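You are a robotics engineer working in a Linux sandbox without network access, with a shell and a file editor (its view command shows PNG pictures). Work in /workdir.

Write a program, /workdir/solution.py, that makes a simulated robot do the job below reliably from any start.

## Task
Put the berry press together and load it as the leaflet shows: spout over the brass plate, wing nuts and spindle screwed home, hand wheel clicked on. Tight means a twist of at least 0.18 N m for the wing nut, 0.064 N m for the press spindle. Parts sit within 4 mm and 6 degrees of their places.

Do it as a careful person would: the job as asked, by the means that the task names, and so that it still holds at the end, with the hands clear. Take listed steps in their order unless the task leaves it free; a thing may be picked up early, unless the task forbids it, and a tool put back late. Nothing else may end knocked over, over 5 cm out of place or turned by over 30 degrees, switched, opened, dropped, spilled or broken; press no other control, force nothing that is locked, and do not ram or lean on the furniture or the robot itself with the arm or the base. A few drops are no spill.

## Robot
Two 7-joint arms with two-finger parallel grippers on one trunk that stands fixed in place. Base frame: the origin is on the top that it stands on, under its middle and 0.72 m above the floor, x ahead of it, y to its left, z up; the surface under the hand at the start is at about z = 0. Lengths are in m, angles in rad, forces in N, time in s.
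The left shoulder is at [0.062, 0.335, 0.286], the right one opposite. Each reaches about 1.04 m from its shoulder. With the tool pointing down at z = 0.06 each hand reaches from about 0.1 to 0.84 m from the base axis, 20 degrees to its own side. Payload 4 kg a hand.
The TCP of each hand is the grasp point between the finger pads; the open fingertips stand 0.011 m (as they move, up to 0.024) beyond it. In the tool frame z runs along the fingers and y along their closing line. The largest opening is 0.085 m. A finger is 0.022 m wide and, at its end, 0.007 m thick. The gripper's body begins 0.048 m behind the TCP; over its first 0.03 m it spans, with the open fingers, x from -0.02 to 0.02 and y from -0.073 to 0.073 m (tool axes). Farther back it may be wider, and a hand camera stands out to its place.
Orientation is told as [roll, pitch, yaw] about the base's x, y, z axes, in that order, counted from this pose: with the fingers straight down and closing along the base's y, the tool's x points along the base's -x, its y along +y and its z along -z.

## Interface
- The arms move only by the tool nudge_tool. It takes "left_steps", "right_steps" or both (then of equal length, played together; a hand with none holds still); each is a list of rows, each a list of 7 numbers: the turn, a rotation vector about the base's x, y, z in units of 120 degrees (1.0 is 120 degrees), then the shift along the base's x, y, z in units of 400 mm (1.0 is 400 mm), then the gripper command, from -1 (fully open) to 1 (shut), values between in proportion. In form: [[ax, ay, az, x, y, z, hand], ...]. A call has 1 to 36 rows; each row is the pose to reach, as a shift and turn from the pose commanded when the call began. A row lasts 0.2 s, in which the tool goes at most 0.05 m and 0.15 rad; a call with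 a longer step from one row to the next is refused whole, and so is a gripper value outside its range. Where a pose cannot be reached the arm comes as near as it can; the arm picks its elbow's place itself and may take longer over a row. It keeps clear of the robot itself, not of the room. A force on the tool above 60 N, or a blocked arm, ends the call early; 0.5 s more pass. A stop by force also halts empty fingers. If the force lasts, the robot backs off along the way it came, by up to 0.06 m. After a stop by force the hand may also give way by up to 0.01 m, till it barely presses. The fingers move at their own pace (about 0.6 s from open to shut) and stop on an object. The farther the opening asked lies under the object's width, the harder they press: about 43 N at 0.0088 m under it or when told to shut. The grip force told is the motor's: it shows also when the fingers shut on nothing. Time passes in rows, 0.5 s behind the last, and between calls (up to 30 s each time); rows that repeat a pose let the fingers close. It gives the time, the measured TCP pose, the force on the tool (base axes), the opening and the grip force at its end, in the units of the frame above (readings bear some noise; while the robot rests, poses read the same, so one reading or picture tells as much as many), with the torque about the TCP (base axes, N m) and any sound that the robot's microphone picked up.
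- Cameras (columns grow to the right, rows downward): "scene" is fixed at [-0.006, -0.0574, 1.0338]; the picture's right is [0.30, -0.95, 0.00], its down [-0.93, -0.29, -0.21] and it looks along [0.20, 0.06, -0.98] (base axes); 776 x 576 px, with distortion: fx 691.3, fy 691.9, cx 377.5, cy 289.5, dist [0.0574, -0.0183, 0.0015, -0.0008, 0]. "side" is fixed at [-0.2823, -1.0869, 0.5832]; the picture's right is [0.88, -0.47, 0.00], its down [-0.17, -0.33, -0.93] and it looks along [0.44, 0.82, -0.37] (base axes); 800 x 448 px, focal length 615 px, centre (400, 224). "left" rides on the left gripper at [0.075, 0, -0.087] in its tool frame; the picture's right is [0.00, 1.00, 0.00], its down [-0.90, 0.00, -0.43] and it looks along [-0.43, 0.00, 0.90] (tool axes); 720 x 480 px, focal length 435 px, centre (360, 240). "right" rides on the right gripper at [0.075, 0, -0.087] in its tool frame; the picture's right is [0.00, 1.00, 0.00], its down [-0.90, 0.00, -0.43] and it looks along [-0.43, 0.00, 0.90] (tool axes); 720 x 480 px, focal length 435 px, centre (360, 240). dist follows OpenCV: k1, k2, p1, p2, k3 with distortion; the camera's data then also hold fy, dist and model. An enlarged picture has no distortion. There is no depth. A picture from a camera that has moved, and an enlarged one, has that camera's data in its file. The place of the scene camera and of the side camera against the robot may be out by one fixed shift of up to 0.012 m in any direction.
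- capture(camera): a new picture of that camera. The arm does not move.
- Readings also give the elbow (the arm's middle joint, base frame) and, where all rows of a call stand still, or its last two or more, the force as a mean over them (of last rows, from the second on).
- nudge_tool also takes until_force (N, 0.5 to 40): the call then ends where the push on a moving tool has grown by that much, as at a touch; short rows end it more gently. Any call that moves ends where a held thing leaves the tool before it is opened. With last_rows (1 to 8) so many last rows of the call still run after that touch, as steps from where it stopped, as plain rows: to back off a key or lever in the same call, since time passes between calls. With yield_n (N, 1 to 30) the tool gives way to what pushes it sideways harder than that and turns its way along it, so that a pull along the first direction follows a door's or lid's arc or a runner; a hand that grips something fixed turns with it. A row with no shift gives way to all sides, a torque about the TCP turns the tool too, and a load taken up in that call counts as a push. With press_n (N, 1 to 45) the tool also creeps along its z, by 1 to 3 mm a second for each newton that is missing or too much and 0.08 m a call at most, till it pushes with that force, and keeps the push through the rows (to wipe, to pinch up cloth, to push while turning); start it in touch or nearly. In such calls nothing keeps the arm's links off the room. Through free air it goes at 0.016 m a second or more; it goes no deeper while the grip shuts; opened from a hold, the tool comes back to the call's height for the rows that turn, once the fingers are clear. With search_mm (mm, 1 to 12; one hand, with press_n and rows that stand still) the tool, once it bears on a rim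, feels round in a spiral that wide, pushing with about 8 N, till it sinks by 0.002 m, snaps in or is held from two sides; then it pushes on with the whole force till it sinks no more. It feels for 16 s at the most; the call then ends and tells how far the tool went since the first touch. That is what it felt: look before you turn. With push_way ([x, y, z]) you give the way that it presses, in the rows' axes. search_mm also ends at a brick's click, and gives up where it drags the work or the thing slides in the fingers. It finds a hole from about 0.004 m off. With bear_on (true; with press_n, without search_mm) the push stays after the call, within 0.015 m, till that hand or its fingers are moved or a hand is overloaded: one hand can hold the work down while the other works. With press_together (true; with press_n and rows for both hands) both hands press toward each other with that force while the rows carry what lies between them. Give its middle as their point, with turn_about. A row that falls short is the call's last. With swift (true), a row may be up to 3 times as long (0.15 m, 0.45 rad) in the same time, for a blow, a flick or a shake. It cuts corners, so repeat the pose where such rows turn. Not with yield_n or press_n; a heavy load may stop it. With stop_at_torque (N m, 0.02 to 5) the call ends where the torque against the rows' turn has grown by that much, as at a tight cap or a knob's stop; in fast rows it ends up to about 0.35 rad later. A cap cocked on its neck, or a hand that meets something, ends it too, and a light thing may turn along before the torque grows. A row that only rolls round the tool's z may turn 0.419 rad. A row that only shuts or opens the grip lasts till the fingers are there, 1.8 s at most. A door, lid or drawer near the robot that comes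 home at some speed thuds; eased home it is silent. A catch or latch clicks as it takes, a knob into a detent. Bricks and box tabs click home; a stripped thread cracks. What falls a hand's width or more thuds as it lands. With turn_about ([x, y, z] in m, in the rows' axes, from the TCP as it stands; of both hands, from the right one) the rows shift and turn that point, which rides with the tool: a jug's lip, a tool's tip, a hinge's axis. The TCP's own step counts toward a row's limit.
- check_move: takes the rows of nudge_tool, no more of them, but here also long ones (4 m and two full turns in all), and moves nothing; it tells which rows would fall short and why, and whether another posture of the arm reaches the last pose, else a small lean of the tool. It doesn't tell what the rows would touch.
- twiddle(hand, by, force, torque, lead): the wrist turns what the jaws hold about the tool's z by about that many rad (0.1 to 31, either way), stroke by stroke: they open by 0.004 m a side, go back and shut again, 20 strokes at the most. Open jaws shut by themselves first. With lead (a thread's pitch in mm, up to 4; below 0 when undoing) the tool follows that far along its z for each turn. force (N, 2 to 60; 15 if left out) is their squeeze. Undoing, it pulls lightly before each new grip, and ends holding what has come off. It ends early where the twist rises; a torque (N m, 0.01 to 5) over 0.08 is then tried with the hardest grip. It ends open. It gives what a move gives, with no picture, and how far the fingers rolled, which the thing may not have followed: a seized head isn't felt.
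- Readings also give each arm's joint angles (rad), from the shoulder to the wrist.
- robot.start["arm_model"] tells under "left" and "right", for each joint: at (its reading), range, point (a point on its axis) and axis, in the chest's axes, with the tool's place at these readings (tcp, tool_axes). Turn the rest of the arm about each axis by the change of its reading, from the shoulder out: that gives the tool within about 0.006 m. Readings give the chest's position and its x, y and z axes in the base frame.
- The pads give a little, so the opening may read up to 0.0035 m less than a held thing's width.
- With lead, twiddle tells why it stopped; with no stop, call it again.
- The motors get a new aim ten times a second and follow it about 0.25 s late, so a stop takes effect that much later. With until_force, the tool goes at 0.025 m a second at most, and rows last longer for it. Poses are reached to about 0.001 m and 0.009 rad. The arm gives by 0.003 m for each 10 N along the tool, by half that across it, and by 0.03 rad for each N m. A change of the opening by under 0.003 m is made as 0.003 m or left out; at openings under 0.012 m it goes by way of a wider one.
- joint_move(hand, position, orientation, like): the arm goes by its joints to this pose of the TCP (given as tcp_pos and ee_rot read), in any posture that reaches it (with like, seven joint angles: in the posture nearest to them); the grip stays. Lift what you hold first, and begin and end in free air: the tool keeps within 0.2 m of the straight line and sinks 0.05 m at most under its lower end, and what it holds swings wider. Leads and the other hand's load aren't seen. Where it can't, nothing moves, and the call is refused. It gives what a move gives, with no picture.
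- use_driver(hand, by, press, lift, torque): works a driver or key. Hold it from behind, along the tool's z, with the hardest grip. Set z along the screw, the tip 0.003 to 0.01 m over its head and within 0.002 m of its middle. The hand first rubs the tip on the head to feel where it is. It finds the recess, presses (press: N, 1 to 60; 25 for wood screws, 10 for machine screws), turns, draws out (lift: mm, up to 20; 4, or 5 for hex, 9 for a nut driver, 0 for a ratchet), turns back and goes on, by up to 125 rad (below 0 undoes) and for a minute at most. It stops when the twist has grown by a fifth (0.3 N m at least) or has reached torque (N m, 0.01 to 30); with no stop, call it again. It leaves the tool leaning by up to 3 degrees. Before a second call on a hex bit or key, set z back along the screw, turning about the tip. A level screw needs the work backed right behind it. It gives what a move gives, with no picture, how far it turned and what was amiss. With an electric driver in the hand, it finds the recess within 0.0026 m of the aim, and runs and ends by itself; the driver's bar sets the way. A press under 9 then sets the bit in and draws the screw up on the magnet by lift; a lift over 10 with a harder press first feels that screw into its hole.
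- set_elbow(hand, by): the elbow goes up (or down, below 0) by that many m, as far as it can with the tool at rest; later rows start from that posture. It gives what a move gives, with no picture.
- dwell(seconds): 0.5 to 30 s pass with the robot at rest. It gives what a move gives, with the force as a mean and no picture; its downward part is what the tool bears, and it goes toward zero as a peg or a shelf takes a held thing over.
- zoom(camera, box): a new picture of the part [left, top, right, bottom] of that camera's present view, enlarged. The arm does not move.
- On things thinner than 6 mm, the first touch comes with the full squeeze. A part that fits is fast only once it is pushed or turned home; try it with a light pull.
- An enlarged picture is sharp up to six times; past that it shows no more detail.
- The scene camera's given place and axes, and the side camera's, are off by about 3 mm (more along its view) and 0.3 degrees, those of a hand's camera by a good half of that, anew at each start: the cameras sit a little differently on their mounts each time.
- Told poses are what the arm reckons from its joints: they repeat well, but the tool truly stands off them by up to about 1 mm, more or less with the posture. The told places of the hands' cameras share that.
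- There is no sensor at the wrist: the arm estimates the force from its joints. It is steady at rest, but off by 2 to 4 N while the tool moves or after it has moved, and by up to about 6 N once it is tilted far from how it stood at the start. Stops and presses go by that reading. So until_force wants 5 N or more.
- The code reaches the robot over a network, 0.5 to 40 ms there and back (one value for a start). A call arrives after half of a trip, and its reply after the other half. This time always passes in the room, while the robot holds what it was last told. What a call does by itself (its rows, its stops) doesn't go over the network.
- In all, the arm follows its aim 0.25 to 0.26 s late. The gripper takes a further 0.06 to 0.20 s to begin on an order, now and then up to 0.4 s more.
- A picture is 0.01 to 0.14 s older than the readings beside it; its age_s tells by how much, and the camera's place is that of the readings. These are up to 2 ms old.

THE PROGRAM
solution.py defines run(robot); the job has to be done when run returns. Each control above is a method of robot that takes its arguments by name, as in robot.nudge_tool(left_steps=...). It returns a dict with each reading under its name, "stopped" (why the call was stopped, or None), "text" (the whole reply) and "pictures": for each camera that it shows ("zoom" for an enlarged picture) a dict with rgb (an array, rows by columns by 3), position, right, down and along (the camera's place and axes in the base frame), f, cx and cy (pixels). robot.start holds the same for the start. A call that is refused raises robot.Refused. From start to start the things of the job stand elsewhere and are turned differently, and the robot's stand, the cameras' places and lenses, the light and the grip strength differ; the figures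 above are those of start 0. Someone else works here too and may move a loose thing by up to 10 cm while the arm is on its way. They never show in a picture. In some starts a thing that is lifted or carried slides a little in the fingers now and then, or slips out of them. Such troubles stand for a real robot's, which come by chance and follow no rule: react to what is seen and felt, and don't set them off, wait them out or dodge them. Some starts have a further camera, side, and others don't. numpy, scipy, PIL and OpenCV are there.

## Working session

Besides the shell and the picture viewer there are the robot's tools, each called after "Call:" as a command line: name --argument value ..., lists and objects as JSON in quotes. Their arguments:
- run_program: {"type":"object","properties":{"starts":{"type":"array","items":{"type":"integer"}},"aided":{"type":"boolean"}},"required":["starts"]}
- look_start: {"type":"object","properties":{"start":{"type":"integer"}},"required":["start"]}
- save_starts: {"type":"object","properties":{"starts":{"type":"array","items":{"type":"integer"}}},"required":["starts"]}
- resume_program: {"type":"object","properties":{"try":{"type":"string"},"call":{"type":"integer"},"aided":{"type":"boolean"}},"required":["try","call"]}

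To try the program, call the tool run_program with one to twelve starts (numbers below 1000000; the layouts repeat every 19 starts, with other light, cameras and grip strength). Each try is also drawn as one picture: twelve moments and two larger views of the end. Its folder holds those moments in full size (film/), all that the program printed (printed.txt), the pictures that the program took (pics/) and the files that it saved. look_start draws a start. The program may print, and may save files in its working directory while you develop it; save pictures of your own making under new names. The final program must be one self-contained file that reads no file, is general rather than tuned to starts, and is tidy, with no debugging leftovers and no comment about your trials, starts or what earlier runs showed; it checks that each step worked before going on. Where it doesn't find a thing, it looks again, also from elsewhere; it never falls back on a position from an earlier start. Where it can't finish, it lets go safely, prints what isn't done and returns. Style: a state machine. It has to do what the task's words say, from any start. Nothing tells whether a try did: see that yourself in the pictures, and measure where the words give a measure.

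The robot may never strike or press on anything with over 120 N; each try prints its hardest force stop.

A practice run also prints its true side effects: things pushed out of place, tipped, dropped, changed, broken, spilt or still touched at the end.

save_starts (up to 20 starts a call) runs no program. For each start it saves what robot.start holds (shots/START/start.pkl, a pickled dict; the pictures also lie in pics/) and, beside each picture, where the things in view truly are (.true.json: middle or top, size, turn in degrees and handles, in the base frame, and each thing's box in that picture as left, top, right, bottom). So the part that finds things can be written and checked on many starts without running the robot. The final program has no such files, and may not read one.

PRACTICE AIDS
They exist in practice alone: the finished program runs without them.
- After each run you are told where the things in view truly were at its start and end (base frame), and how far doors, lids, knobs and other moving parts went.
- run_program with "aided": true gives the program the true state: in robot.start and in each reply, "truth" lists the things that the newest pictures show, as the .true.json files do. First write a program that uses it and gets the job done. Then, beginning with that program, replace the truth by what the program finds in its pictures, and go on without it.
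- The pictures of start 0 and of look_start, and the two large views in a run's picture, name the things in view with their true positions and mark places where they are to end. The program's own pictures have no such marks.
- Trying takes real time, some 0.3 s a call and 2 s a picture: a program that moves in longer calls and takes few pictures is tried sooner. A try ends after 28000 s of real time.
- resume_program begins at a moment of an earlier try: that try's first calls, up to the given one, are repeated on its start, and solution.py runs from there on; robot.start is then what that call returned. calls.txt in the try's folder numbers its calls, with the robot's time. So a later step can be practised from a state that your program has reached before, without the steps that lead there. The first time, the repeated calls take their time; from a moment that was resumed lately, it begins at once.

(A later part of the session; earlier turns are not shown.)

```bash
cd /workdir && cat src/30_arm.py
```

```text
# ----------------------------------------------------------------------------
# The arms
# ----------------------------------------------------------------------------

DOWN = np.diag([-1.0, 1.0, -1.0])
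CAMERA_MOUNT = pose((0.075, 0, -0.087), rot(-25.46 * DEG * Y) @ rot(90 * DEG * Z))
CAMERA_F, CAMERA_WIDTH, CAMERA_HEIGHT = 435, 720, 480
WIDE_OPEN = 85               # mm
SLACK, LET_GO = 12, 6        # mm by which the fingers open wider than a part, to take it and to let it go
HOVER = 0.01                 # m by which a part waits above its base for the last look
FIRST_STROKE = 270 * DEG     # how far a thread is started before the first new grip


class Setback(Exception):
    """A step did not work; the state machine decides how to go on."""


class Lost(Setback):
    """A thing is not where it was thought to be."""


def tool_axes(yaw, lean=0.0, lean_to=None):
    """Fingers down with the camera on the side `yaw`, then the wrist leant toward `lean_to`."""
    lean_to = yaw if lean_to is None else lean_to
    return rot(lean * compass(lean_to + np.pi / 2)) @ rot((yaw + np.pi) * Z) @ DOWN


def roll_between(start, goal):
    """The turn about the z axis that is left between two poses once that axis has swung from one to the other."""
    return rotvec((rot(swing(start[:3, 2], goal[:3, 2])) @ start[:3, :3]).T @ goal[:3, :3])[2]


def between(start, goal, shares, extra_roll=0.0):
    """Poses on the way from start to goal: a straight line, a swing of the fingers and a roll about them."""
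    shares = np.asarray(shares, float)[:, None]
    tilt, roll = swing(start[:3, 2], goal[:3, 2]), roll_between(start, goal) + extra_roll
    axes = rot(shares * tilt) @ start[:3, :3] @ rot(shares * roll * Z)
    return pose(start[:3, 3] + shares * (goal[:3, 3] - start[:3, 3]), axes)


def stepped(poses, shift=0.04, swivel=0.13):
    """The way through the poses, without the first, cut into steps no longer than given."""
    steps = []
    for a, b in zip(poses[:-1], poses[1:]):
        length = max(np.linalg.norm(b[:3, 3] - a[:3, 3]) / shift, np.linalg.norm(rotvec(inv(a) @ b)) / swivel)
        if length > 1e-6 or not steps:
            steps.extend(between(a, b, np.linspace(0, 1, int(length) + 2)[1:]))
    return np.array(steps).reshape(-1, 4, 4)


def stroke(by, step=0.3):
    """Turns about the fingers, up to the angle `by`; above zero they screw a thread in."""
    return turn(np.outer(np.linspace(0, by, int(abs(by) / step) + 2)[1:], Z))


def flipped(joints):
    """Whether the wrist is bent the other way than usual, from where it is hard to unwind."""
    return joints[5] < 0 or abs(joints[4]) > 2.4


class Chain:
    """The joints of one arm, to foresee its postures."""

    def __init__(self, model, chest):
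        self.at, self.limits = np.array(model["at"]), np.array(model["range"])
        self.points, self.axes = apply(chest, model["point"]), unit(model["axis"]) @ chest[:3, :3].T
        self.tool = chest @ pose(model["tcp"], rot(rotvec(np.array(model["tool_axes"]).T)))
        self.spins = np.cross(np.eye(3), self.axes[:, None])
        self.shoulder = self.points[1]
        corners = np.vstack([self.points[[1, 3, 5]], self.tool[:3, 3]])
        self.upper, self.fore, self.hand = np.linalg.norm(np.diff(corners, axis=0), axis=1)

    def forward(self, joints):
        change = (joints - self.at)[:, None, None]
        turns = np.eye(3) + np.sin(change) * self.spins + (1 - np.cos(change)) * self.spins @ self.spins
        links = pose(self.points - (turns @ self.points[..., None])[..., 0], turns)
        links = np.array(list(itertools.accumulate(links, np.matmul)))
        points = (links[:, :3, :3] @ self.points[..., None])[..., 0] + links[:, :3, 3]
        return links[-1] @ self.tool, points, (links[:, :3, :3] @ self.axes[..., None])[..., 0]

    def follow(self, joints, tools):
        """The last joint angles, and elbow and wrist along the way, as the tool runs through the poses.

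        None where a joint would come to its end.
        """
        bends = []
        room = np.minimum(0.04, np.minimum(joints - self.limits[:, 0], self.limits[:, 1] - joints) - 0.02)
        for goal in tools:
            for _ in range(8):
                tool, points, axes = self.forward(joints)
                error = np.r_[goal[:3, 3] - tool[:3, 3], np.cross(tool[:3, :3].T, goal[:3, :3].T).sum(0) / 2]
                if np.abs(error).max() < 0.004:
                    break
                jacobian = np.vstack([np.cross(axes, tool[:3, 3] - points).T, axes.T])
                joints = joints + jacobian.T @ np.linalg.solve(jacobian @ jacobian.T + 2e-4 * np.eye(6), error)
            else:
                return None
            if np.any(joints < self.limits[:, 0] + room) or np.any(joints > self.limits[:, 1] - room):
                return None
            bends.append(points[[3, 5]])
        return joints, np.array(bends)

    def strain(self, tools):
        """How awkward each tool pose is with the elbow up: near 0 for easy, 1 near a joint's end, else infinite."""
        reach = tools[..., :3, 3] - self.hand * tools[..., :3, 2] - self.shoulder
        span, out = np.linalg.norm(reach, axis=-1), unit(reach)
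        bend = np.arccos(np.clip((span ** 2 - self.upper ** 2 - self.fore ** 2) / (2 * self.upper * self.fore), -1, 1))
        rise = np.arctan2(self.fore * np.sin(bend), self.upper + self.fore * np.cos(bend))[..., None]
        hinge = unit(np.cross(Z, out))
        forearm = unit(reach - self.upper * (np.cos(rise) * out + np.sin(rise) * np.cross(out, hinge)))
        fingers = tools[..., :3, 2]
        middle = unit(forearm + fingers)
        hinge = hinge - 2 * middle * np.sum(middle * hinge, -1, keepdims=True)
        roll, wrist = angle(hinge, -tools[..., :3, 1]), angle(forearm, fingers)
        room = np.minimum.reduce([2.5 - bend, 0.4 * (bend - 0.4), 2.0 - wrist, 0.4 * (2.9 - roll), out[..., 0] + 0.2])
        return np.where(room > 0, np.exp(-np.maximum(room, 0) / 0.12) + 0.06 * roll, np.inf)


class Link:
    """The line to the robot, with the newest readings and the sounds that were picked up."""

    def __init__(self, robot):
        self.robot, self.readings, self.heard = robot, robot.start, ""

    def call(self, control, **arguments):
        try:
            reply = getattr(self.robot, control)(**arguments)
        except self.robot.Refused as refusal:
            raise Setback(f"{control} was refused: {refusal}") from refusal
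        if "left_tcp_pos" in reply:
            self.readings = reply
        self.heard += str(reply.get("heard") or "")
        return reply


class Arm:
    """One arm with its hand and camera."""

    DETOURS = (((0, 0), 0), ((0.01, 0.01), 1), ((0.05, 0), 0), ((0, 0.05), 0), ((0.06, 0.06), 0.7), ((0.15, 0.15), 0))

    def __init__(self, link, name, scene):
        start = link.robot.start
        self.link, self.name, self.scene = link, name, scene
        self.side = 1 if name == "left" else -1
        self.chain = Chain(start["arm_model"][name], pose(start["chest position"], np.array(start["chest axes"]).T))
        self.rest = pose((0.43, 0.47 * self.side, 0.38), tool_axes(0.35 * self.side))
        self.mount, self.calibrated = CAMERA_MOUNT, False
        self.aim = self.tool      # the pose that the arm is told to hold
        self.astray = False       # whether its last move ended elsewhere than planned
        self.asked_gap = WIDE_OPEN
        self.held = None          # the part in the fingers
        self.in_hand = None       # its pose in the tool's axes
        self.hold = None          # the grip by which it was taken
        self.depth_error = None   # by how much the one camera misjudges its distance

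    # Readings

    def reading(self, what):
        return np.array(self.link.readings[f"{self.name}_{what}"], float)

    @property
    def tool(self):
        return pose(self.reading("tcp_pos"), Rotation.from_euler("xyz", self.reading("ee_rot")).as_matrix() @ DOWN)

    @property
    def gap(self):
        return float(self.reading("finger_gap")) / MM

    def hand_solids(self):
        solids = [(finger_shape(round(self.gap)), self.tool), (PALM, self.tool)]
        return solids + [(self.held.shape, self.tool @ self.in_hand)] if self.held else solids

    def arm_solids(self):
        shoulder, elbow, wrist = self.chain.forward(self.reading("joint angles"))[1][[1, 3, 5]]
        return [(UPPER_ARM, pose(shoulder, rot(swing(Z, elbow - shoulder)))),
                (FOREARM, pose(elbow, rot(swing(Z, wrist - elbow))))]

    # Plain moves

    def _rows(self, tools):
        start, turns = self.aim, [np.zeros(3)]
        for vector in rotvec(tools[:, :3, :3] @ start[:3, :3].T):
            turns.append(min(vector, vector - 2 * np.pi * unit(vector), key=lambda v: np.linalg.norm(v - turns[-1])))
        turns = np.array(turns[1:]) / (120 * DEG)
        grip = np.full(len(tools), np.clip(1 - 2 * self.asked_gap / WIDE_OPEN, -1, 1))
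        return {f"{self.name}_steps": np.column_stack([turns, (tools[:, :3, 3] - start[:3, 3]) / 0.4, grip]).tolist()}

    def run(self, tools, **options):
        """Play the poses as rows. Gives why the arm was stopped, or None."""
        for chunk in np.array_split(np.asarray(tools), (len(tools) + 33) // 34):
            while len(chunk):
                if self.astray:
                    chunk = np.concatenate([stepped([self.aim, chunk[0]]), chunk[1:]])
                far = np.flatnonzero(np.linalg.norm(rotvec(inv(self.aim) @ chunk), axis=1) > 2.9)
                now, chunk = np.split(chunk, [far[0] if len(far) else len(chunk)])
                stopped = self.link.call("nudge_tool", **self._rows(now), **options)["stopped"]
                end = now[-1] @ pose(apply(inv(now[-1]), self.tool[:3, 3]) * Z * ("press_n" in options))
                self.astray = bool(stopped) or np.abs(self.tool - end)[:3, 3].max() > 4 * MM
                self.aim = self.tool if self.astray else end
                if stopped:
                    return stopped
        return None

    def line(self, *goals, speed=0.1, **options):
        """Go straight through the goals, at `speed` m/s."""
        return self.run(stepped([self.aim, *goals], speed * 0.2, min(0.13, 0.03 + speed)), **options)

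    def settle(self, goal):
        """Go to a pose close by in free air, and make up for what a load has drawn the arm off its aim."""
        for _ in range(3):
            self.line(goal, speed=0.04)
            if np.linalg.norm((self.tool - goal)[:3, 3]) < 1.2 * MM:
                return
            self.aim, self.astray = self.tool, True

    def grip(self, gap):
        self.asked_gap = gap
        self.run([self.aim])

    def release(self, gap):
        """Open the fingers; what they held is taken to be where it was let go."""
        if self.held:
            self.held.pose = self.tool @ self.in_hand
        self.held = self.in_hand = None
        self.grip(gap)

    # Planned moves

    def body_points(self, gap=None):
        """Points on the hand, and on what it holds, in the tool's axes."""
        gap = max(self.gap, self.asked_gap) if gap is None else min(gap, WIDE_OPEN)
        points = [finger_shape(round(gap)).surface, PALM.surface]
        if self.held:
            points.append(apply(self.in_hand, self.held.shape.surface))
        return np.vstack(points)

    def _margin(self, tools, bends):
        """How well hand and forearm keep clear on a way: by 0.02, 0.01 or 0 m. Near its ends less is needed."""
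        room = self.scene.room(self, tools, self.body_points()[::3])
        forearm = bends[:, :1] + np.linspace(0.3, 1, 8)[:, None] * (bends[:, 1:] - bends[:, :1])
        arm_room = clearance(forearm, self.scene.obstacles(self), 0.06)
        gone = np.r_[0, np.cumsum(np.linalg.norm(np.diff(tools[:, :2, 3], axis=0), axis=1))]
        for margin in (0.02, 0.01):
            need = np.minimum(room[0] + 5 * margin * gone, room[-1] + 5 * margin * (gone[-1] - gone)) - 0.004
            if (np.all(room >= np.minimum(need, margin))
                    and arm_room.min() > min(arm_room[0], arm_room[-1], 0.045 + margin) - 0.005):
                return margin
        return 0

    def reaches(self, tools):
        """Whether the robot finds every pose of this way in reach."""
        some = np.unique(np.linspace(0, len(tools) - 1, 36).round().astype(int))
        return "fall short" not in self.link.call("check_move", **self._rows(tools[some]))["text"]

    def _ways(self, goal, forward, righted):
        """Yield ways up, across and down to the goal, at several heights and rolling either way round.

        At the top they lie `forward` of their two ends, with the fingers `righted` by that share.
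        """
        start = self.aim
        heights = [0] + [z for z in (0.14, 0.2, 0.26, 0.34, 0.42) if z > min(start[2, 3], goal[2, 3]) + 0.02]
        for height in heights:
            a, b = (pose(end[:3, 3] + (x, 0, max(0, height - end[2, 3])),
                         rot(righted * swing(end[:3, 2], -Z)) @ end[:3, :3]) for x, end in zip(forward, (start, goal)))
            roll = roll_between(a, b)
            for extra in (0, -np.copysign(2 * np.pi, roll)):
                count = int(max(abs(roll + extra) / 0.3, np.linalg.norm((b - a)[:3, 3]) / 0.15)) + 2
                yield stepped([start, *between(a, b, np.linspace(0, 1, count), extra), goal])

    def route(self, goal, then=()):
        """A clear way to the goal that does not flip the wrist and lets the arm go on through `then`, or None."""
        joints, onward, tight = self.reading("joint angles"), stepped([goal, *then]), []
        for forward, righted in self.DETOURS:
            ways = []
            for way in self._ways(goal, forward, righted):
                posture = self.chain.follow(joints, way)
                if posture and flipped(posture[0]) <= flipped(joints) and self.chain.follow(posture[0], onward):
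                    ways.append((len(way) + 15 * np.abs(posture[0][[4, 6]]).sum(), way, posture[1]))
            for _, way, bends in sorted(ways, key=lambda entry: entry[0]):
                margin = self._margin(np.concatenate([[self.aim], stepped([self.aim, *way], 0.02)]), bends)
                if margin == 0.02 and self.reaches(np.concatenate([way, onward])):
                    return way
                tight += [way] * (margin == 0.01)
        return next((way for way in tight[:3] if self.reaches(np.concatenate([way, onward]))), None)

    def travel(self, way):
        stopped = self.run(np.concatenate([way, way[-1:]]))
        if stopped or np.linalg.norm(self.tool[:3, 3] - way[-1][:3, 3]) > 0.008:
            raise Setback(f"the {self.name} arm did not arrive ({stopped})")
        self.aim = between(self.aim, self.tool, [0.25])[0]

    def go(self, goal, then=()):
        """Travel to the goal if there is a way; tells whether there was."""
        way = self.route(goal, then)
        if way is not None:
            self.travel(way)
        return way is not None

    def rise(self, height):
        """Straight up, as far toward `height` as the arm gets."""
        way = stepped([self.aim, pose(Z * max(0, height - self.aim[2, 3])) @ self.aim], 0.03)
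        while len(way) and not self.chain.follow(self.reading("joint angles"), way):
            way = way[:-1]
        if len(way):
            self.run(way)

    @property
    def parked(self):
        return np.abs(self.tool - self.rest).max() < 0.02

    def withdraw(self):
        """Let go of whatever the fingers press on, and draw them straight back."""
        if self.reading("gripper_force") > 5 and self.gap > 1:
            self.release(min(WIDE_OPEN, self.gap + SLACK))
        self.line(self.aim @ pose(-0.04 * Z))

    def park(self):
        """Go to the resting pose, out of the other arm's way, with the elbow up and the wrist unwound."""
        if not self.parked and not self.go(self.rest):
            self.rise(self.rest[2, 3] + 0.04)
            self.go(self.rest)
        easy = np.array([-0.35, 0.1, 0, 1.55, 0, 1.5, 0])
        if not self.parked or np.abs(self.reading("joint angles") - easy).max() > 0.7:
            with contextlib.suppress(Setback):
                self.link.call("joint_move", hand=self.name, position=self.rest[:3, 3].tolist(), like=easy.tolist(),
                               orientation=Rotation.from_matrix(self.rest[:3, :3] @ DOWN).as_euler("xyz").tolist())
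            self.aim = self.tool
        if not self.parked:
            raise Setback(f"the {self.name} arm finds no way to its resting pose")

    # The camera

    def look(self, at=None, radius=None):
        """A view from the hand's camera, enlarged about the point `at` if one is given."""
        camera = self.tool @ self.mount
        if at is None:
            data = self.link.call("capture", camera=self.name)["pictures"][self.name]
        else:
            x, y, depth = apply(inv(camera), at)
            depth = max(depth, 0.03)
            half = np.clip(CAMERA_F * radius / depth, 40, CAMERA_HEIGHT / 2) * np.array([1.5, 1])
            size = np.array([CAMERA_WIDTH, CAMERA_HEIGHT])
            middle = np.clip(size / 2 + CAMERA_F * np.array([x, y]) / depth, half, size - half)
            box = np.r_[middle - half, middle + half].round().astype(int).tolist()
            data = self.link.call("zoom", camera=self.name, box=box)["pictures"]["zoom"]
        return View(Picture(data), camera, self.hand_solids()[:1] + self.scene.other(self).hand_solids()[:2])

    def calibrate(self):
        """Find how the camera sits on the hand from where it sees the finger pads."""
        views = [self.look(apply(self.tool, (0, side * 0.046, -0.008)), 0.022) for side in (-1, 1)]
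        views = [View(view.picture, CAMERA_MOUNT) for view in views]
        pads = pad_shape(self.gap)
        starts = pose(list(itertools.product((-3 * MM, 0, 3 * MM), repeat=3)))
        found, scores = fit(pads, starts, views, (3, 2, 1.5, 1, 1, 0.5, 0.5, 0.3), 200, SHIFT_ONLY)
        found, scores = fit(pads, found[:1], views, (0.5, 0.5, 0.3, 0.3) + (0.15,) * 8)
        good = scores[0] > 0.6 and np.linalg.norm(rotvec(found[0])) < 1.5 * DEG
        if good:
            self.mount = inv(found[0]) @ CAMERA_MOUNT
        return good

    def inspect(self, at, *frames, variant=0):
        """Look at a point from two places side by side. For each (point, radius) in `frames`, gives both views."""
        far = max(0.2, 3 * min(radius for _, radius in frames))
        back = pose(-CAMERA_MOUNT[:3, 3] - far * rot(-15 * DEG * Y) @ Z)
        tools = pose(at, [tool_axes(yaw * DEG, lean * DEG) for lean in (0, 15, 30) for yaw in ALL_ROUND]) @ back
        pairs = np.stack([tools @ pose(side * 0.33 * far * Y) for side in (-1, 1)], 1)
        costs = (self.chain.strain(pairs).sum(1) + angle(tools[:, :3, 2], -Z)
                 + 0.1 * np.linalg.norm(rotvec(inv(self.tool) @ tools), axis=1)
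                 + bool(variant) * np.random.default_rng(variant).uniform(0, 2, len(tools)))
        for pair in pairs[np.argsort(costs)[:min(30, np.isfinite(costs).sum())]]:
            first, second = sorted(pair, key=lambda tool: np.linalg.norm(tool[:3, 3] - self.tool[:3, 3]))
            if (self.scene.room(self, between(first, second, np.linspace(0, 1, 5)), self.body_points()).min() > 0.015
                    and self.go(first, [second])):
                views = [self.look(*frame) for frame in frames]
                self.travel(stepped([first, second]))
                return [[view, self.look(*frame)] for view, frame in zip(views, frames)]
        raise Setback(f"the {self.name} hand finds no place to look from")

    # Holding

    def take(self, part, grip):
        """From just before the part: look once more, close in and grasp."""
        view = self.look(part.centre, part.shape.radius + 0.01).behind(self.scene.solids([part]))
        camera = view.camera
        seen, share = refine(part, (inv(camera) @ part.pose)[None], [view.within(camera)], 2, SIDEWAYS)
        if share < 0.25:
            raise Lost(f"the {part.name} is no longer where it was seen")
        if np.linalg.norm((camera @ seen - part.pose)[:3, 3]) > 2.5 * MM:
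            raise Setback(f"the {part.name} has shifted")
        part.pose = (camera @ seen + part.pose) / 2
        goal = part.pose @ grip.tool
        self.line(goal @ pose(apply(inv(goal), self.aim[:3, 3]) * Z), goal, speed=0.02, until_force=8)
        if np.linalg.norm((self.aim - goal)[:3, 3]) > 2 * MM:
            raise Setback(f"the fingers met something on the way to the {part.name}")
        self.grip(max(0, grip.width - part.squeeze))
        if not self.feels(grip):
            self.grip(min(WIDE_OPEN, max(grip.width, self.gap) + SLACK))
            raise Setback(f"the fingers did not close on the {part.name}")
        self.held, self.hold, self.in_hand, self.depth_error = part, grip, inv(grip.tool), np.zeros(3)
        part.handled = True
        seen, centre = self._see_held(), apply(inv(self.tool), part.centre)
        sight = unit(centre - self.mount[:3, 3])
        self.depth_error = sight * np.clip((apply(seen, part.shape.centre) - centre) @ sight / 2, -MM, MM)

    def set_down(self):
        """Lower the held part till it bears on something, and let go."""
        height = apply(self.aim, self.body_points())[:, 2].min()
        self.line(pose(-(height + 0.005) * Z) @ self.aim, speed=0.015, until_force=6)
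        self.release(min(WIDE_OPEN, self.gap + SLACK))

    def feels(self, grip=None):
        """Whether the fingers have stopped on something, and on something as wide as the grip if one is given."""
        return self.gap > self.asked_gap + 0.6 and (grip is None or abs(self.gap - grip.width + 1) < 4.5)

    def _see_held(self):
        """The pose of the held part in the tool's axes, as the hand's camera sees it.

        One picture does not tell the distance of a part that is seen from its side, nor the tilt of a rounded one.
        """
        part = self.held
        centre = apply(self.in_hand, part.shape.centre)
        sight = turn(swing(Z, (centre - self.mount[:3, 3]) * (X + Z)))
        views = [self.look(apply(self.tool, centre), part.shape.radius + 0.008).within(self.tool @ sight)]
        pads = pose((finger_reach(self.gap) - 7) * MM * Z)
        starts = inv(sight) @ pads @ turn(np.outer((0, -6, 6, -14, 14), DEG * Y)) @ inv(pads)
        starts = starts @ pose(self.depth_error) @ self.in_hand
        shifts = (1, 1, self.hold.final and not part.shape.rounded)
        seen, _ = refine(part, starts[:1], views, 3, (0, 0, 0, *shifts))
        if not part.shape.rounded:
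            slender = bool(part.period or part.thread)
            tipped, _ = refine(part, np.array([*starts, seen]), views, 3, (slender, 1, slender, *shifts))
            options = np.array([seen, tipped, tipped @ turn(-rotvec(inv(seen) @ tipped) * Z)])
            seen = max(options, key=lambda at: refine(part, at[None], views, 1, (0, 0, 0, *shifts))[1]
                       - 0.4 * np.linalg.norm(rotvec(inv(options[0]) @ at)))
        return sight @ seen

    def check_hold(self):
        """Feel and see how the part sits in the fingers; gives how far it has slid, in m."""
        part, before = self.held, self.in_hand
        if not self.feels(self.hold):
            raise Setback(f"the {part.name} no longer sits in the fingers")
        self.in_hand = pose(-self.depth_error) @ self._see_held()
        return np.linalg.norm(apply(self.in_hand - before, part.shape.corners), axis=1).max()
```

```bash
cd /workdir && cat runs/029_start76/printed.txt; ls runs/029_start76; cat dev/debug.py dev/build.py; sed -n '/class WingNut/,$p' src/14_things.py
```

```text
Setback: the wing nut is no longer where it was seen.
Setback: the wing nut cannot be passed on and has to be put down.
Setback: the wing nut cannot be passed on and has to be put down.
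Setback: the wing nut cannot be passed on and has to be put down.
Setback: the wing nut cannot be passed on and has to be put down.
Setback: the wing nut cannot be passed on and has to be put down.
Setback: the wing nut cannot be passed on and has to be put down.
Setback: the wing nut cannot be passed on and has to be put down.
Setback: the wing nut cannot be passed on and has to be put down.
Setback: the wing nut cannot be passed on and has to be put down.
Setback: the wing nut cannot be passed on and has to be put down.
Setback: the wing nut cannot be passed on and has to be put down.
Not done: wing nut, press spindle, hand wheel.
calls.txt
film
film.png
pics
printed.txt
solution.py


# ---- development only ----
import pickle,time,os,sys,traceback
np.set_printoptions(precision=4,suppress=True,linewidth=200)
LOG=[];VIEWS=[];TAG=[''];FITS=[];SNAPS=[];JOB=[None];TXT=[];TRUTH={}
def say(*a,loud=False):
    s=' '.join(str(x) for x in a);TXT.append(s)
    if loud: print(s[:230])
def fmt(T): return f"{(T[:3,3]/MM).round(1)} tilt {angle(T[:3,2],Z)/DEG:.1f} yaw {heading(T[:3,0])/DEG:.1f}"
_call=Link.call
def _logged(self,control,**a):
    try: r=_call(self,control,**a)
    except Setback as e: LOG.append((control,a,{'refused':str(e)}));say('REFUSED',e,loud=True);raise
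    LOG.append((control,a,{k:v for k,v in r.items() if k!='pictures'}))
    if r.get('truth'):
        TRUTH['now']=r['truth'];A=TRUTH.setdefault('all',{})
        if not TAG[0].startswith('survey'): A.clear()
        A.update({(t['name'],*np.round(t['centre'],2)):t for t in r['truth']})
    if control in('nudge_tool','twiddle','joint_move','dwell','check_move'):
        extra=[l.replace("; the commanded pose now lies on the row's line, as far along as the tool got",'').replace('the force on the tool changed by as much as was asked','FORCE') for l in r['text'].split('\n') if not l.startswith(('left_','right_','left joints','right joints','chest','time','every row')) and 'stops so far' not in l]
        opt={k:v for k,v in a.items() if not k.endswith('steps') and control!='joint_move'}
        h=a.get('hand') or ('left' if 'left_steps' in a else 'right' if 'right_steps' in a else JOB[0].arm.name)
        one=len(a.get(h+'_steps',[]))==1
        if extra or opt or one or control=='joint_move': say('    #',len(LOG),control,h,opt,extra,*([f"z {r[h+'_tcp_pos'][2]/MM:.1f} F",np.round(r[h+'_force'],1),'M',np.round(r[h+'_torque'],3),f"gap {r[h+'_finger_gap']/MM:.1f} grip {r[h+'_gripper_force']} q7 {r[h+'_joint angles'][6]}"] if h+'_force' in r else []))
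    return r
Link.call=_logged
_look=Arm.look
def _looked(self,*a,**k):
    v=_look(self,*a,**k);v.picture.n=len(VIEWS);VIEWS.append(dict(tag=TAG[0],arm=self.name,camera=v.camera,tool=self.tool,gap=self.gap,call=len(LOG),at=a,in_hand=self.in_hand,truth=TRUTH.get('now')));return v
Arm.look=_looked
_refine=refine
def refine(thing,starts,views,reach=6,free=ANY_WAY,spin=False):
    T,s=_refine(thing,starts,views,reach,free,spin)
    who=sys._getframe(1).f_code.co_name
    if who not in('_judge','<lambda>'):
        V=VIEWS[views[-1].picture.n];W=V['camera']@inv(views[-1].camera)
        names={id(t.shape):t.name for t in JOB[0].scene.things};names.update({id(finger_shape(g)):g for g in {round(v['gap']) for v in VIEWS[-6:]}|{round(a.gap) for a in JOB[0].scene.arms}});names[id(PALM)]='palm'
        FITS.append(dict(name=thing.name,who=who,views=[v.picture.n for v in views],T=W@T,start=W@starts[0],share=s,frame=W,free=free,reach=reach,blockers=[[(names.get(id(b)),W@at) for b,at in v.blockers] for v in views]))
        c=apply(W@T,thing.shape.centre);tr=[t for t in V['truth'] or [] if t['name']==thing.name];e=''
        if tr: t=min(tr,key=lambda t:np.linalg.norm(c-t['centre']));e=f"err {((c-t['centre'])/MM).round(1)} ttilt {t.get('tilt',0)}"
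        d=apply(T,thing.shape.centre)-apply(starts[0],thing.shape.centre)
        say(f"   fit{len(FITS)-1} {who} {thing.name} s {s:.2f} d {(d/MM).round(1)} r {(rotvec(T@inv(starts[0]))/DEG).round(1)} at {fmt(W@T)}",e)
    return T,s
def snap(job): return dict(v=2,poses=[t.pose for t in job.scene.things],fitted=[p.fitted for p in job.parts],arm=job.arm.name,arms=[(a.mount,a.asked_gap,a.held and job.parts.index(a.held),a.in_hand,a.hold and tuple(a.hold),a.depth_error) for a in job.scene.arms],places=[p.place for p in job.parts],leads=[list(p.leads) for p in job.parts],handled=[p.handled for p in job.parts],setbacks=[job.setbacks[p] for p in job.parts])
def restore(job,s):
    for t,p in zip(job.scene.things,s['poses'] if 'v' in s else s['poses'][1::-1]+s['poses'][2:]): t.pose=p
    for t,p,q in zip(job.parts,s['fitted'],s['places']): t.fitted=p;t.place[0,3]=q[0,3]
    for p,l,h,n in zip(job.parts,s.get('leads',[]),s.get('handled',[]),s.get('setbacks',[])): p.leads=l;p.handled=h;job.setbacks[p]=n
    for a,(m,g,h,i,hold,de) in zip(job.scene.arms,s['arms']):
        a.mount,a.asked_gap,a.held,a.in_hand,a.hold,a.depth_error=m,g,None if h is None else job.parts[h],i,hold and Grip(*hold),de
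        a.calibrated=True;job.lost=False
        if a.name==s['arm']: job.arm=a
def _wrap(name):
    f=getattr(Job,name)
    def g(self):
        TAG[0]=name+' '+(self.part.name if self.part else '');SNAPS.append((len(LOG),name,snap(self)))
        say(f"[{len(LOG)} t{self.link.readings['time']:.0f} cpu{time.process_time():.0f}] {TAG[0].upper()} {self.arm.name}")
        try: return f(self)
        except Setback as e: say(f"  [{len(LOG)}] SETBACK in {TAG[0]}: {e}");print(len(LOG),name,end=' ');raise
    setattr(Job,name,g)
_take=Arm.take
def _took(self,part,grip):
    say(f"   take {self.name} w {grip.width} cost {grip.cost:.2f} final {grip.final} lean {angle(grip.tool[:3,2],-Z)/DEG:.0f} worldlean {angle((part.pose@grip.tool)[:3,2],-Z)/DEG:.0f} q {self.reading('joint angles').round(2)}");return _take(self,part,grip)
Arm.take=_took
DROP=0;DROPPED=collections.Counter();RND=[None]
_travel=Arm.travel
def _travelled(self,way):
    if DROP and self.held and TAG[0].startswith(('carry','hand_over')) and not DROPPED[self.held] and RND[0].random()<DROP:
        DROPPED[self.held]+=1;k=int(RND[0].integers(1,len(way)+1));g=self.asked_gap
        say(f"DROP {self.held.name} row {k}/{len(way)} at",(way[k-1][:3,3]/MM).round(),loud=True)
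        self.run(way[:k]);self.grip(min(85,self.gap+25));self.grip(g)
        raise Setback('test drop')
    return _travel(self,way)
Arm.travel=_travelled
_find=Job.find
def _found(self,survey,thing,found):
    _find(self,survey,thing,found);at=thing.pose;c=[t for t in TRUTH.get('all',{}).values() if thing.name in t['name']]
    if c:
        t=min(c,key=lambda t:np.linalg.norm(apply(at,thing.shape.centre)-t['centre'])) if at is not None else c[0]
        e=99 if at is None else np.linalg.norm((apply(at,thing.shape.centre)-t['centre'])[:2])/MM
        if e>6 or thing is self.part: say('   found',thing.name,at is not None and fmt(at),f"err {e:.0f} true",t['centre'],t.get('tilt',0),'leads',[round(min(np.linalg.norm(apply(l,thing.shape.centre)-t['centre']) for t in c)/MM) for l in thing.leads],loud=e>6)
    elif at is None: say('   NOT found',thing.name,loud=True)
    return at
Job.find=_found
RESUME=None;EXPERIMENT=None
def run(robot):
    t0=time.time();RND[0]=np.random.default_rng(int(abs(robot.start['left_tcp_pos'][0])*1e5))
    for s in State:
        if s is not State.DONE: _wrap(s.name.lower())
    job=None
    try:
        if RESUME:
            for k,v in RESUME[2].items(): robot.start.setdefault(k,v)
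            LOG.extend([('old',{},{})]*RESUME[3])
        job=JOB[0]=Job(robot)
        if RESUME: restore(job,RESUME[1])
        if EXPERIMENT: EXPERIMENT(job)
        elif RESUME: job.run(State[RESUME[0].upper()])
        else: job.run()
    except Exception: say(traceback.format_exc());print(traceback.format_exc()[-900:])
    finally:
        say(f"fitted {sum(p.fitted for p in job.parts)}/11 real {time.time()-t0:.0f} cpu {time.process_time():.0f}",loud=True)
        open('log.txt','w').write('\n'.join(TXT)+'\n')
        pickle.dump(({a:b for a,b in robot.start.items() if a!='pictures'},LOG,VIEWS),open('log.pkl','wb'));pickle.dump((FITS,SNAPS),open('fits.pkl','wb'))
"""build.py [final | RUNDIR CALL [experiment.py]]"""
import sys,glob,pickle,base64
s=''.join(open(f).read() for f in sorted(glob.glob('/workdir/src/*.py')))
a=sys.argv[1:]
if a[:1]!=['final']:
    s+=open('/workdir/dev/debug.py').read()
    if a and not a[0].endswith('.py'):
        F,S=pickle.load(open(a[0]+'/fits.pkl','rb'));st,L,V=pickle.load(open(a[0]+'/log.pkl','rb'))
        n,name,snap=[x for x in S if x[0]<=int(a[1])][-1];print('resume',n,name)
        st=dict(st);[st.update({k:v for k,v in r.items() if k not in('truth','text')}) for c,_,r in L[:int(a[1])]]
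        s+=f"import base64\nRESUME=pickle.loads(base64.b64decode({base64.b64encode(pickle.dumps((name,snap,st,int(a[1]))))!r}))\n"
    if a and a[-1].endswith('.py'): s+=open(a[-1]).read()
import os
s=s.replace('DROP=0;','DROP=%s;'%os.environ.get('DROP',0))
open('/workdir/solution.py','w').write(s);compile(s,'solution.py','exec')
class WingNut(Part):
    def __init__(self, foot, across):
        super().__init__("wing nut", nut_shape(), BRASS, foot, 124, 16, nut_grips(), across=across,
                         thread=Thread(1.25, 7.3, 0.18, 46, 0.2, 27.5), period=180, tilts=(0, 0, 25, 50, 90, 122))

    @property
    def grips(self):
        """Fallen over, it rests on a wing tip, so the fingertips have to go nearly down to what it lies on."""
        if self.pose[2, 2] > 0.4 or abs(self.pose[2, 0]) > 0.45:
            return self._grips
        tips = apply(self.pose, 13.5 * MM * Z)
        ground = inv(self.pose) @ pose((*tips[:2], self.lowest(self.pose)), rot(heading(self.pose[:3, 0]) * Z))
        low = top_grips(35.2, 0.5, (90, 270), [0], cost=1, final=False)
        low += top_grips(35.2, 0.3, (90, 270), (10, 18), cost=1.5, final=False, pivot=22)
        return self._grips + [grip._replace(tool=ground @ grip.tool) for grip in low]


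def press_parts(foot):
    """The parts in the order of the leaflet."""
    pan = Part("juice pan", pan_shape(), WHITE, foot, 14, 7, pan_grips(), period=360)
    strainer = Part("strainer plate", strainer_shape(), WHITE, pan, 18, 20,
                    top_grips(57.4, 5) + side_grips(57.4, 12, depths=[2]), tilts=(0, 10))
    cage = Part("slatted cage", cage_shape(), SLATS, strainer, 22, 16, top_grips(72.5, 36) + side_grips(72.5, 15),
                reversible=True, tilts=(0, 12), grain=0.5)
    pouch = Part("berry pouch", pouch_shape(), PINK, cage, 32, 50, top_grips(53, 23) + side_grips(53, 12),
                 squeeze=4, fall=29, reversible=True, tilts=(0, 20), grain=0.8, by_hue=True, least_share=0.3)
    plate = Part("press plate", plate_shape(), BROWN, cage, 68, 14, top_grips(14, 11.5) + side_grips(58, 5),
                 tilts=(0, 12))
    block = Part("thrust block", block_shape(), DARK, plate, 78, 14, top_grips(34, 7) + side_grips(34, 8),
                 tilts=(0, 15, 30))
    yoke = Part("press yoke", yoke_shape(), RED, foot, 112, 28, yoke_grips(), period=180, tilts=(0, 0, 10))
    nuts = [WingNut(foot, across) for across in (-POST, POST)]
    spindle = Part("press spindle", spindle_shape(), STEEL, yoke, 102.5, 28,
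                   top_grips(28, 42.5, leans=[0]) + side_grips(11.5, 24) + side_grips(11.5, 17)
                   + side_grips(28, 50, cost=2), thread=Thread(3, 9, 0.064, 36, 1.0, 66.5),
                   tilts=(0, 68, 79, 79, 90, 100), grain=0.5, least_share=0.27)
    wheel = Part("hand wheel", wheel_shape(), RED, spindle, 159, 13, top_grips(58, 1.5) + side_grips(58, 6.5),
                 snaps=True, tilts=(0, 15))
    return [pan, strainer, cage, pouch, plate, block, yoke, *nuts, spindle, wheel]
```

View /workdir/runs/029_start76/film.png

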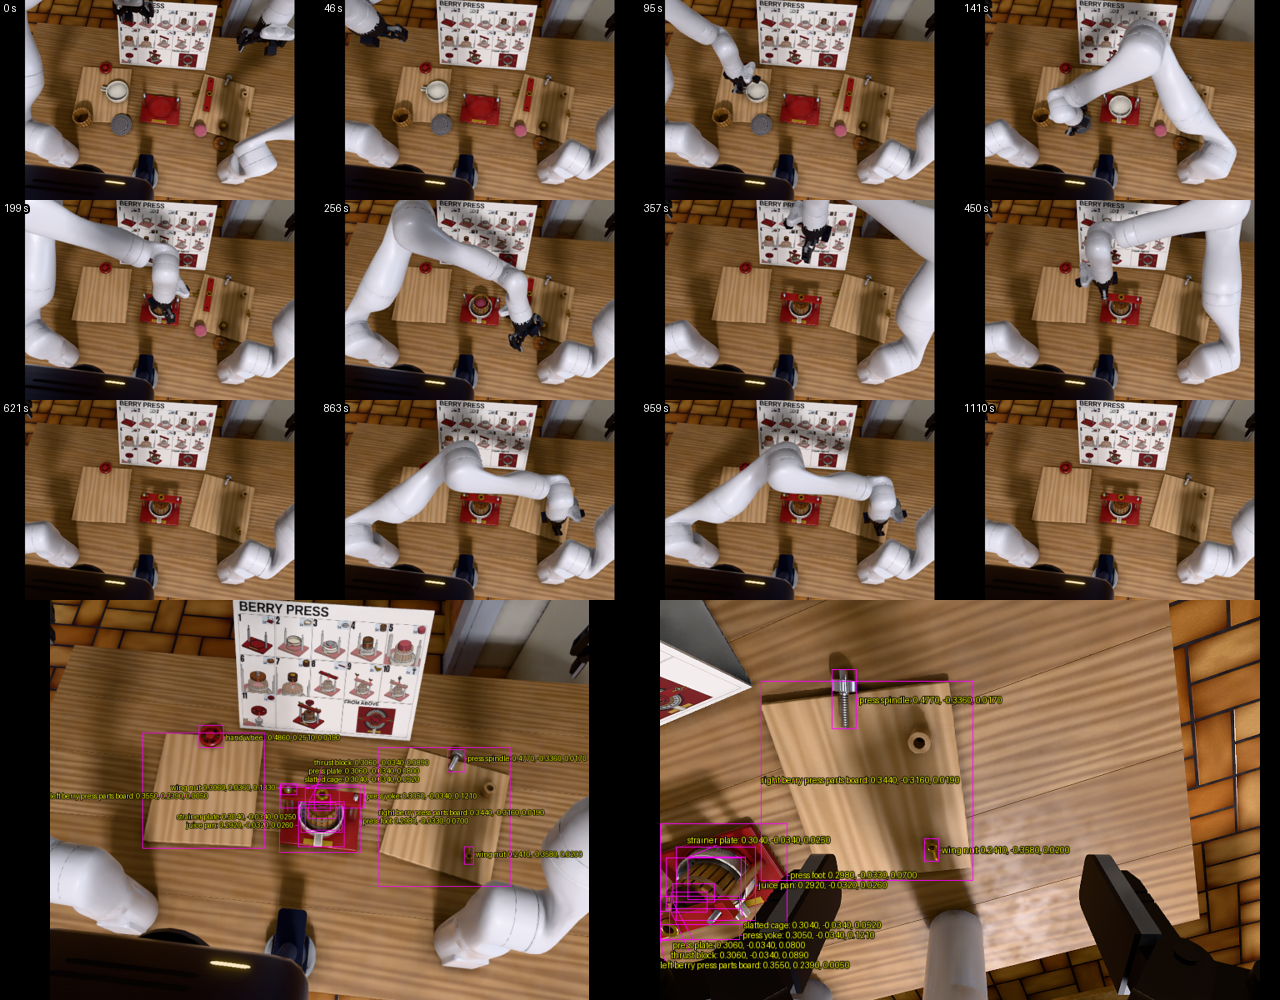

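```bash
cd /workdir && sed -n '1,/class Thing/p' src/14_things.py; cat dev/core.py dev/t18.py dev/t30.py; wc -l runs/029_start76/calls.txt; sed -n 560,570p runs/029_start76/calls.txt | cut -c1-200
```

```text
# ----------------------------------------------------------------------------
# The things of the job
# ----------------------------------------------------------------------------

# A tint weighs how much redder, yellower and lighter than the table a spot is, how busy it is, and
# whether its grain runs away from the robot. The last number is the threshold.
RED, PINK = (3, 0, 0.3, 0.5, 0, 0.8), (2.1, -3.4, -0.9, -0.5, 0, 0.6)
WHITE, STEEL = (-6, -2.8, -0.5, 0.6, 0, 1), (-4.8, -1.3, -1.4, 1.7, 0, 1)
BROWN, DARK = (4.3, -1, 0, 2, 0, 0.4), (-1.5, 0.3, -0.7, 2.9, 0, 1.1)
SLATS, BRASS = (0.1, 1.2, -0.2, 2.3, 0, 0.9), (-0.4, 2.3, 1.4, 1.5, 0, 1.5)
BORED, PINE = (0, 0, 0.5, 2, 0, 0.6), (0, 0.6, 0.7, 0.3, 0.8, -0.4)

ALL_ROUND = range(0, 360, 15)

# `tool` is the hand's pose in the part's axes. Only a `final` grip lets the part be put into the press.
Grip = collections.namedtuple("Grip", "width tool cost final")

# A thread takes `length` mm above its seat and is tight from a twist of `tight` N m on.
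# The fingers clear the part's head all round at an opening of `span` mm, and tighten it in turns of `nip` rad,
# with the TCP `tcp` mm above the part's underside.
Thread = collections.namedtuple("Thread", "pitch length tight span nip tcp")


def top_grips(width, floor, yaws=ALL_ROUND, leans=(0, 8, 16, 24, 32), offset=(0, 0), cost=0.0, final=True, pivot=8):
    """Grips from above across `width`, with the lowest corner of the fingertips at the height `floor`.

    The fingers lean about a point that lies `pivot` mm behind their tips.
    """
    grips = []
    for yaw, lean in itertools.product(yaws, sorted({side * lean * DEG for lean in leans for side in (-1, 1)})):
        tips = pose(MM * np.array([offset[0] - pivot * np.sin(lean), offset[1], floor + 11 * abs(np.sin(lean))]))
        tool = turn(yaw * DEG * Z) @ tips @ pose(axes=rot(lean * Y) @ DOWN) @ pose(-finger_reach(width) * MM * Z)
        grips.append(Grip(width, tool, cost + 0.8 * abs(lean) + 3 * lean ** 2, final))
    return grips


def side_grips(width, height, yaws=range(0, 360, 10), depths=(7, 4), offset=(0, 0), cost=0.0):
    """Grips from the side or from below, with the fingertips `depths` past the axis, to pass a part on or shift it."""
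    grips = []
    for yaw, side, lean, depth in itertools.product(yaws, (-1, 1), range(45, 166, 15), depths):
        tool = pose(MM * np.array([*offset, height]), rot(yaw * DEG * Z) @ rot(side * lean * DEG * Y) @ DOWN)
        grips.append(Grip(width, tool @ pose((depth - finger_reach(width)) * MM * Z),
                          cost + 2 - 0.1 * depth + abs(lean - 95) / 100, False))
    return grips


def pan_grips():
    """By the spout, or by the wall."""
    grips = top_grips(18, 9.5, [-90], offset=(66, 0)) + side_grips(18, 15, [90, 270], offset=(0, -68))
    return grips + [grip for y in (-49, 49) for grip in top_grips(5, 9.5, leans=(0, 12), offset=(0, y), cost=0.5)]


def yoke_grips():
    """Across the middle; across an end, or by its faces, where it has fallen over."""
    grips = top_grips(28, 2.5, (0, 180)) + top_grips(28, 5, (0, 180), cost=0.5)
    for x in (-45, 45):
        grips += side_grips(28, 6, (0, 180), offset=(x, 0))
        grips += [grip._replace(tool=pose(6 * MM * Z, rot(side * 90 * DEG * X)) @ grip.tool)
                  for side in (-1, 1) for grip in top_grips(12, -8, (0, 180), offset=(x, 0), cost=1.5, final=False)]
    return grips


def nut_grips():
    """Across the hub or the wing tips; by one wing where there is no more room."""
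    grips = side_grips(35.8, 13.5, (90, 270), (7, 4, 1.5))
    for floor in (2, 4.5):
        grips += top_grips(16, floor, (0, 180), [0], cost=0.1 * floor)
    for floor in (7, 9.5, 11.5):
        grips += top_grips(35.8, floor, (90, 270), [0], cost=0.1 * floor)
        grips += top_grips(35.8, floor - 2, (90, 270), (15, 30), cost=0.1 * floor, final=False)
    for x in (-13, 13):
        grips += top_grips(3.7, 11, (0, 180), (0, 15, 30, 45), offset=(x, 0), cost=1.5, final=False)
    return grips


class Thing:
import sys,glob,json,pickle,time
sys.path.insert(0,'/workdir/dev')
from common import load
from mont import mont
for _f in sorted(glob.glob('/workdir/src/*.py')): exec(compile(open(_f).read(),_f,'exec'))
np.set_printoptions(precision=3,suppress=True,linewidth=200)
def draw(view,items,edges=False,crop=None):
    im=view.picture.rgb[:,:,::-1].copy(); k=1;o=np.zeros(2)
    if crop:
        sh,T=items[0]; u,v,d=view.project(apply(T,sh.centre)); r=sh.radius*1.35*view.picture.f/d; k=crop/2/r; o=np.array([u-r,v-r])
        im=cv2.warpAffine(im,np.array([[k,0,-k*o[0]],[0,k,-k*o[1]]]),(crop,crop),flags=cv2.INTER_CUBIC)
    if edges:
        for e in (view.picture.edges[1:]-o)*k: cv2.circle(im,(int(e[0]+.5),int(e[1]+.5)),0,(255,200,0),-1)
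    for sh,T in items:
        P,c=view.sight(sh,T[None],np.arange(len(sh.points))); u,v,_=view.project(apply(T,P[0][c[0]]))
        for a,b in zip((u-o[0])*k,(v-o[1])*k):
            if abs(a)<3000 and abs(b)<3000: cv2.circle(im,(int(a*16),int(b*16)),16,(0,255,0),-1,cv2.LINE_AA,4)
    return im
def load_run(d):
    start,LOG,VIEWS=pickle.load(open(d+'/log.pkl','rb'))
    pics=[p for p in sorted(glob.glob(d+'/pics/*.png'),key=lambda p:int(p.split('/')[-1].split('_')[0])) if '/000_' not in p]
    for v,p in zip(VIEWS,pics): v['file']=p
    return start,LOG,VIEWS
def mkview(v):
    return View(Picture(load(v['file'])),v['camera'],[(finger_shape(round(v['gap'])),v['tool'])])
def fmt(T): return f"{(T[:3,3]/MM).round(1)} tilt {angle(T[:3,2],Z)/DEG:.1f} yaw {heading(T[:3,0])/DEG:.1f}"
_d=open('/workdir/dev/debug.py').read();exec(_d[_d.index('def restore('):_d.index('def _wrap(')])
class Fake:
    class Refused(Exception): pass
    def __init__(s,st): s.start=st
    def check_move(s,**k): return {'text':''}
def job_at(d,call):
    F,S=pickle.load(open(d+'/fits.pkl','rb'));st,L,V=load_run(d);st=dict(st)
    for c,_,r in L[:call]: st.update(r)
    job=Job(Fake(st));s=[x for x in S if x[0]<=call][-1][2]
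    restore(job,s)
    return job
@functools.lru_cache(None)
def _things(d): return {t.name:t for t in Job(Fake(load_run(d)[0])).scene.things}
def get_fit(d,i):
    f=pickle.load(open(d+'/fits.pkl','rb'))[0][i];V=load_run(d)[2];T=_things('/workdir/runs/008_start0')
    views=[View(Picture(load(V[n]['file'])),V[n]['camera'],[(PALM if b=='palm' else finger_shape(b) if isinstance(b,int) else T[b].shape,at) for b,at in bl if b is not None]) for n,bl in zip(f['views'],f['blockers'])]
    f['truth']=[t for t in V[f['views'][-1]]['truth'] or [] if t['name']==f['name']]
    return f,T[f['name']],views
from core import *
job=job_at(sys.argv[1],int(sys.argv[2]));p=job.part;print(p.name,fmt(p.pose));sc=job.scene
print('pickups',[(a.name,g.width,g.final) for a,g,_ in itertools.islice(sc.pickups(p),5)])
for g in p.grips:
    T=p.pose@g.tool
    if T[2,2]<-.8:
        tips,rest=hand_points(g.width,LET_GO);way=T@pose(np.outer((0,-.015,-.04),Z))
        print(g.width,f"cost {g.cost:.2f} wl {angle(T[:3,2],-Z)/DEG:.0f} strain",[round(float(a.chain.strain(T)),1) for a in sc.arms],'self',round(p.shape.distance(apply(g.tool,np.vstack(hand_points(g.width+3,0)))).min()/MM,1),'tips',(sc.room(None,way,tips,[p],.01).min()/MM).round(1),'rest',(sc.room(None,way,rest,[p]).min()/MM).round(1))
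"""top view of the modelled scene + the pictures: t30.py RUN:CALL..."""
from core import *
ims=[]
for x in sys.argv[1:]:
    d,c=x.split(':');d='../runs/'+d;job=job_at(d,int(c));V=load_run(d)[2];p=job.part
    vs=[v for v in V if not v['at'] and v['tag'].startswith('survey')];last=max([v['call'] for v in vs if v['call']<=int(c)]);vs=[v for v in vs if last-45<v['call']<=last]
    def off(v):
        q=apply(inv(v['camera']),p.centre);return abs(q[0]/q[2])+abs(q[1]/q[2]+.2)
    v=mkview(min(vs,key=off));big=Shape(5).tube(90,0,1).line((0,0,0),(0,0,1))
    ims.append(draw(v,[(big,pose(p.centre)),(p.shape,p.pose)]+[(b.shape,b.pose) for b in job.boards+[job.foot]],crop=600))
mont(ims,min(3,len(ims)) if len(ims)!=4 else 2,'/workdir/view/a.png',labels=sys.argv[1:])
765 runs/029_start76/calls.txt
560 750.1 s zoom
561 752.2 s nudge_tool
562 752.2 s zoom
563 752.6 s check_move
564 756.9 s nudge_tool
565 757.0 s check_move
566 762.8 s nudge_tool
567 762.8 s zoom
568 764.4 s nudge_tool
569 764.4 s zoom
570 766.6 s check_move
```

```bash
cd /workdir && python dev/build.py && tail -3 solution.py | cut -c1-100
```

```text
        say(f"fitted {sum(p.fitted for p in job.parts)}/11 real {time.time()-t0:.0f} cpu {time.proce
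        open('log.txt','w').write('\n'.join(TXT)+'\n')
        pickle.dump(({a:b for a,b in robot.start.items() if a!='pictures'},LOG,VIEWS),open('log.pkl'
```

Call:
run_program --starts '[76]'

```text
start 76: the program ran to its end; ended at 898 s after 673 calls; force stops 0; side effects: none; picture: runs/030_start76/film.png
truly, at the start (base frame, m): press foot middle [0.298, -0.034, 0.07], turned -92.0 degrees; juice pan middle [0.364, 0.184, 0.022], turned 174.0 degrees; strainer plate middle [0.209, 0.131, 0.015], turned -17.0 degrees; slatted cage middle [0.215, 0.292, 0.04], turned 26.0 degrees; berry pouch middle [0.214, -0.212, 0.025], turned 1.0 degrees; press plate middle [0.168, -0.3, 0.012], turned -87.0 degrees; thrust block middle [0.244, -0.31, 0.021], turned 135.0 degrees; press yoke middle [0.392, -0.249, 0.019], turned 172.0 degrees; wing nut middle [0.313, -0.422, 0.02], turned 4.0 degrees; wing nut middle [0.392, -0.19, 0.01], turned -52.0 degrees; press spindle middle [0.476, -0.336, 0.017], turned -22.0 degrees; hand wheel middle [0.486, 0.251, 0.019], turned 1.0 degrees; berry press leaflet middle [0.623, -0.021, 0.133], turned -90.0 degrees; right berry press parts board middle [0.344, -0.315, 0.019], turned -103.0 degrees; left berry press parts board middle [0.355, 0.239, 0.005], turned -88.0 degrees
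truly, at the end (base frame, m): press foot middle [0.298, -0.034, 0.07], turned -92.0 degrees; juice pan middle [0.292, -0.034, 0.026], turned -92.0 degrees; strainer plate middle [0.304, -0.034, 0.025], turned -51.0 degrees; slatted cage middle [0.305, -0.034, 0.052], turned 56.0 degrees; berry pouch middle [0.305, -0.032, 0.05], turned -54.0 degrees; press plate middle [0.306, -0.035, 0.08], turned -168.0 degrees; thrust block middle [0.306, -0.035, 0.089], turned -170.0 degrees; press yoke middle [0.305, -0.034, 0.121], turned -92.0 degrees; wing nut middle [0.303, -0.103, 0.133], turned 148.0 degrees; wing nut middle [0.307, 0.035, 0.133], turned 67.0 degrees; press spindle middle [0.305, -0.034, 0.137], turned 45.0 degrees; hand wheel middle [0.305, -0.034, 0.169], turned -63.0 degrees; right berry press parts board middle [0.344, -0.315, 0.019], turned -103.0 degrees; left berry press parts board middle [0.355, 0.239, 0.005], turned -88.0 degrees
The press is together and loaded.
fitted 11/11 real 1446 cpu 94
```

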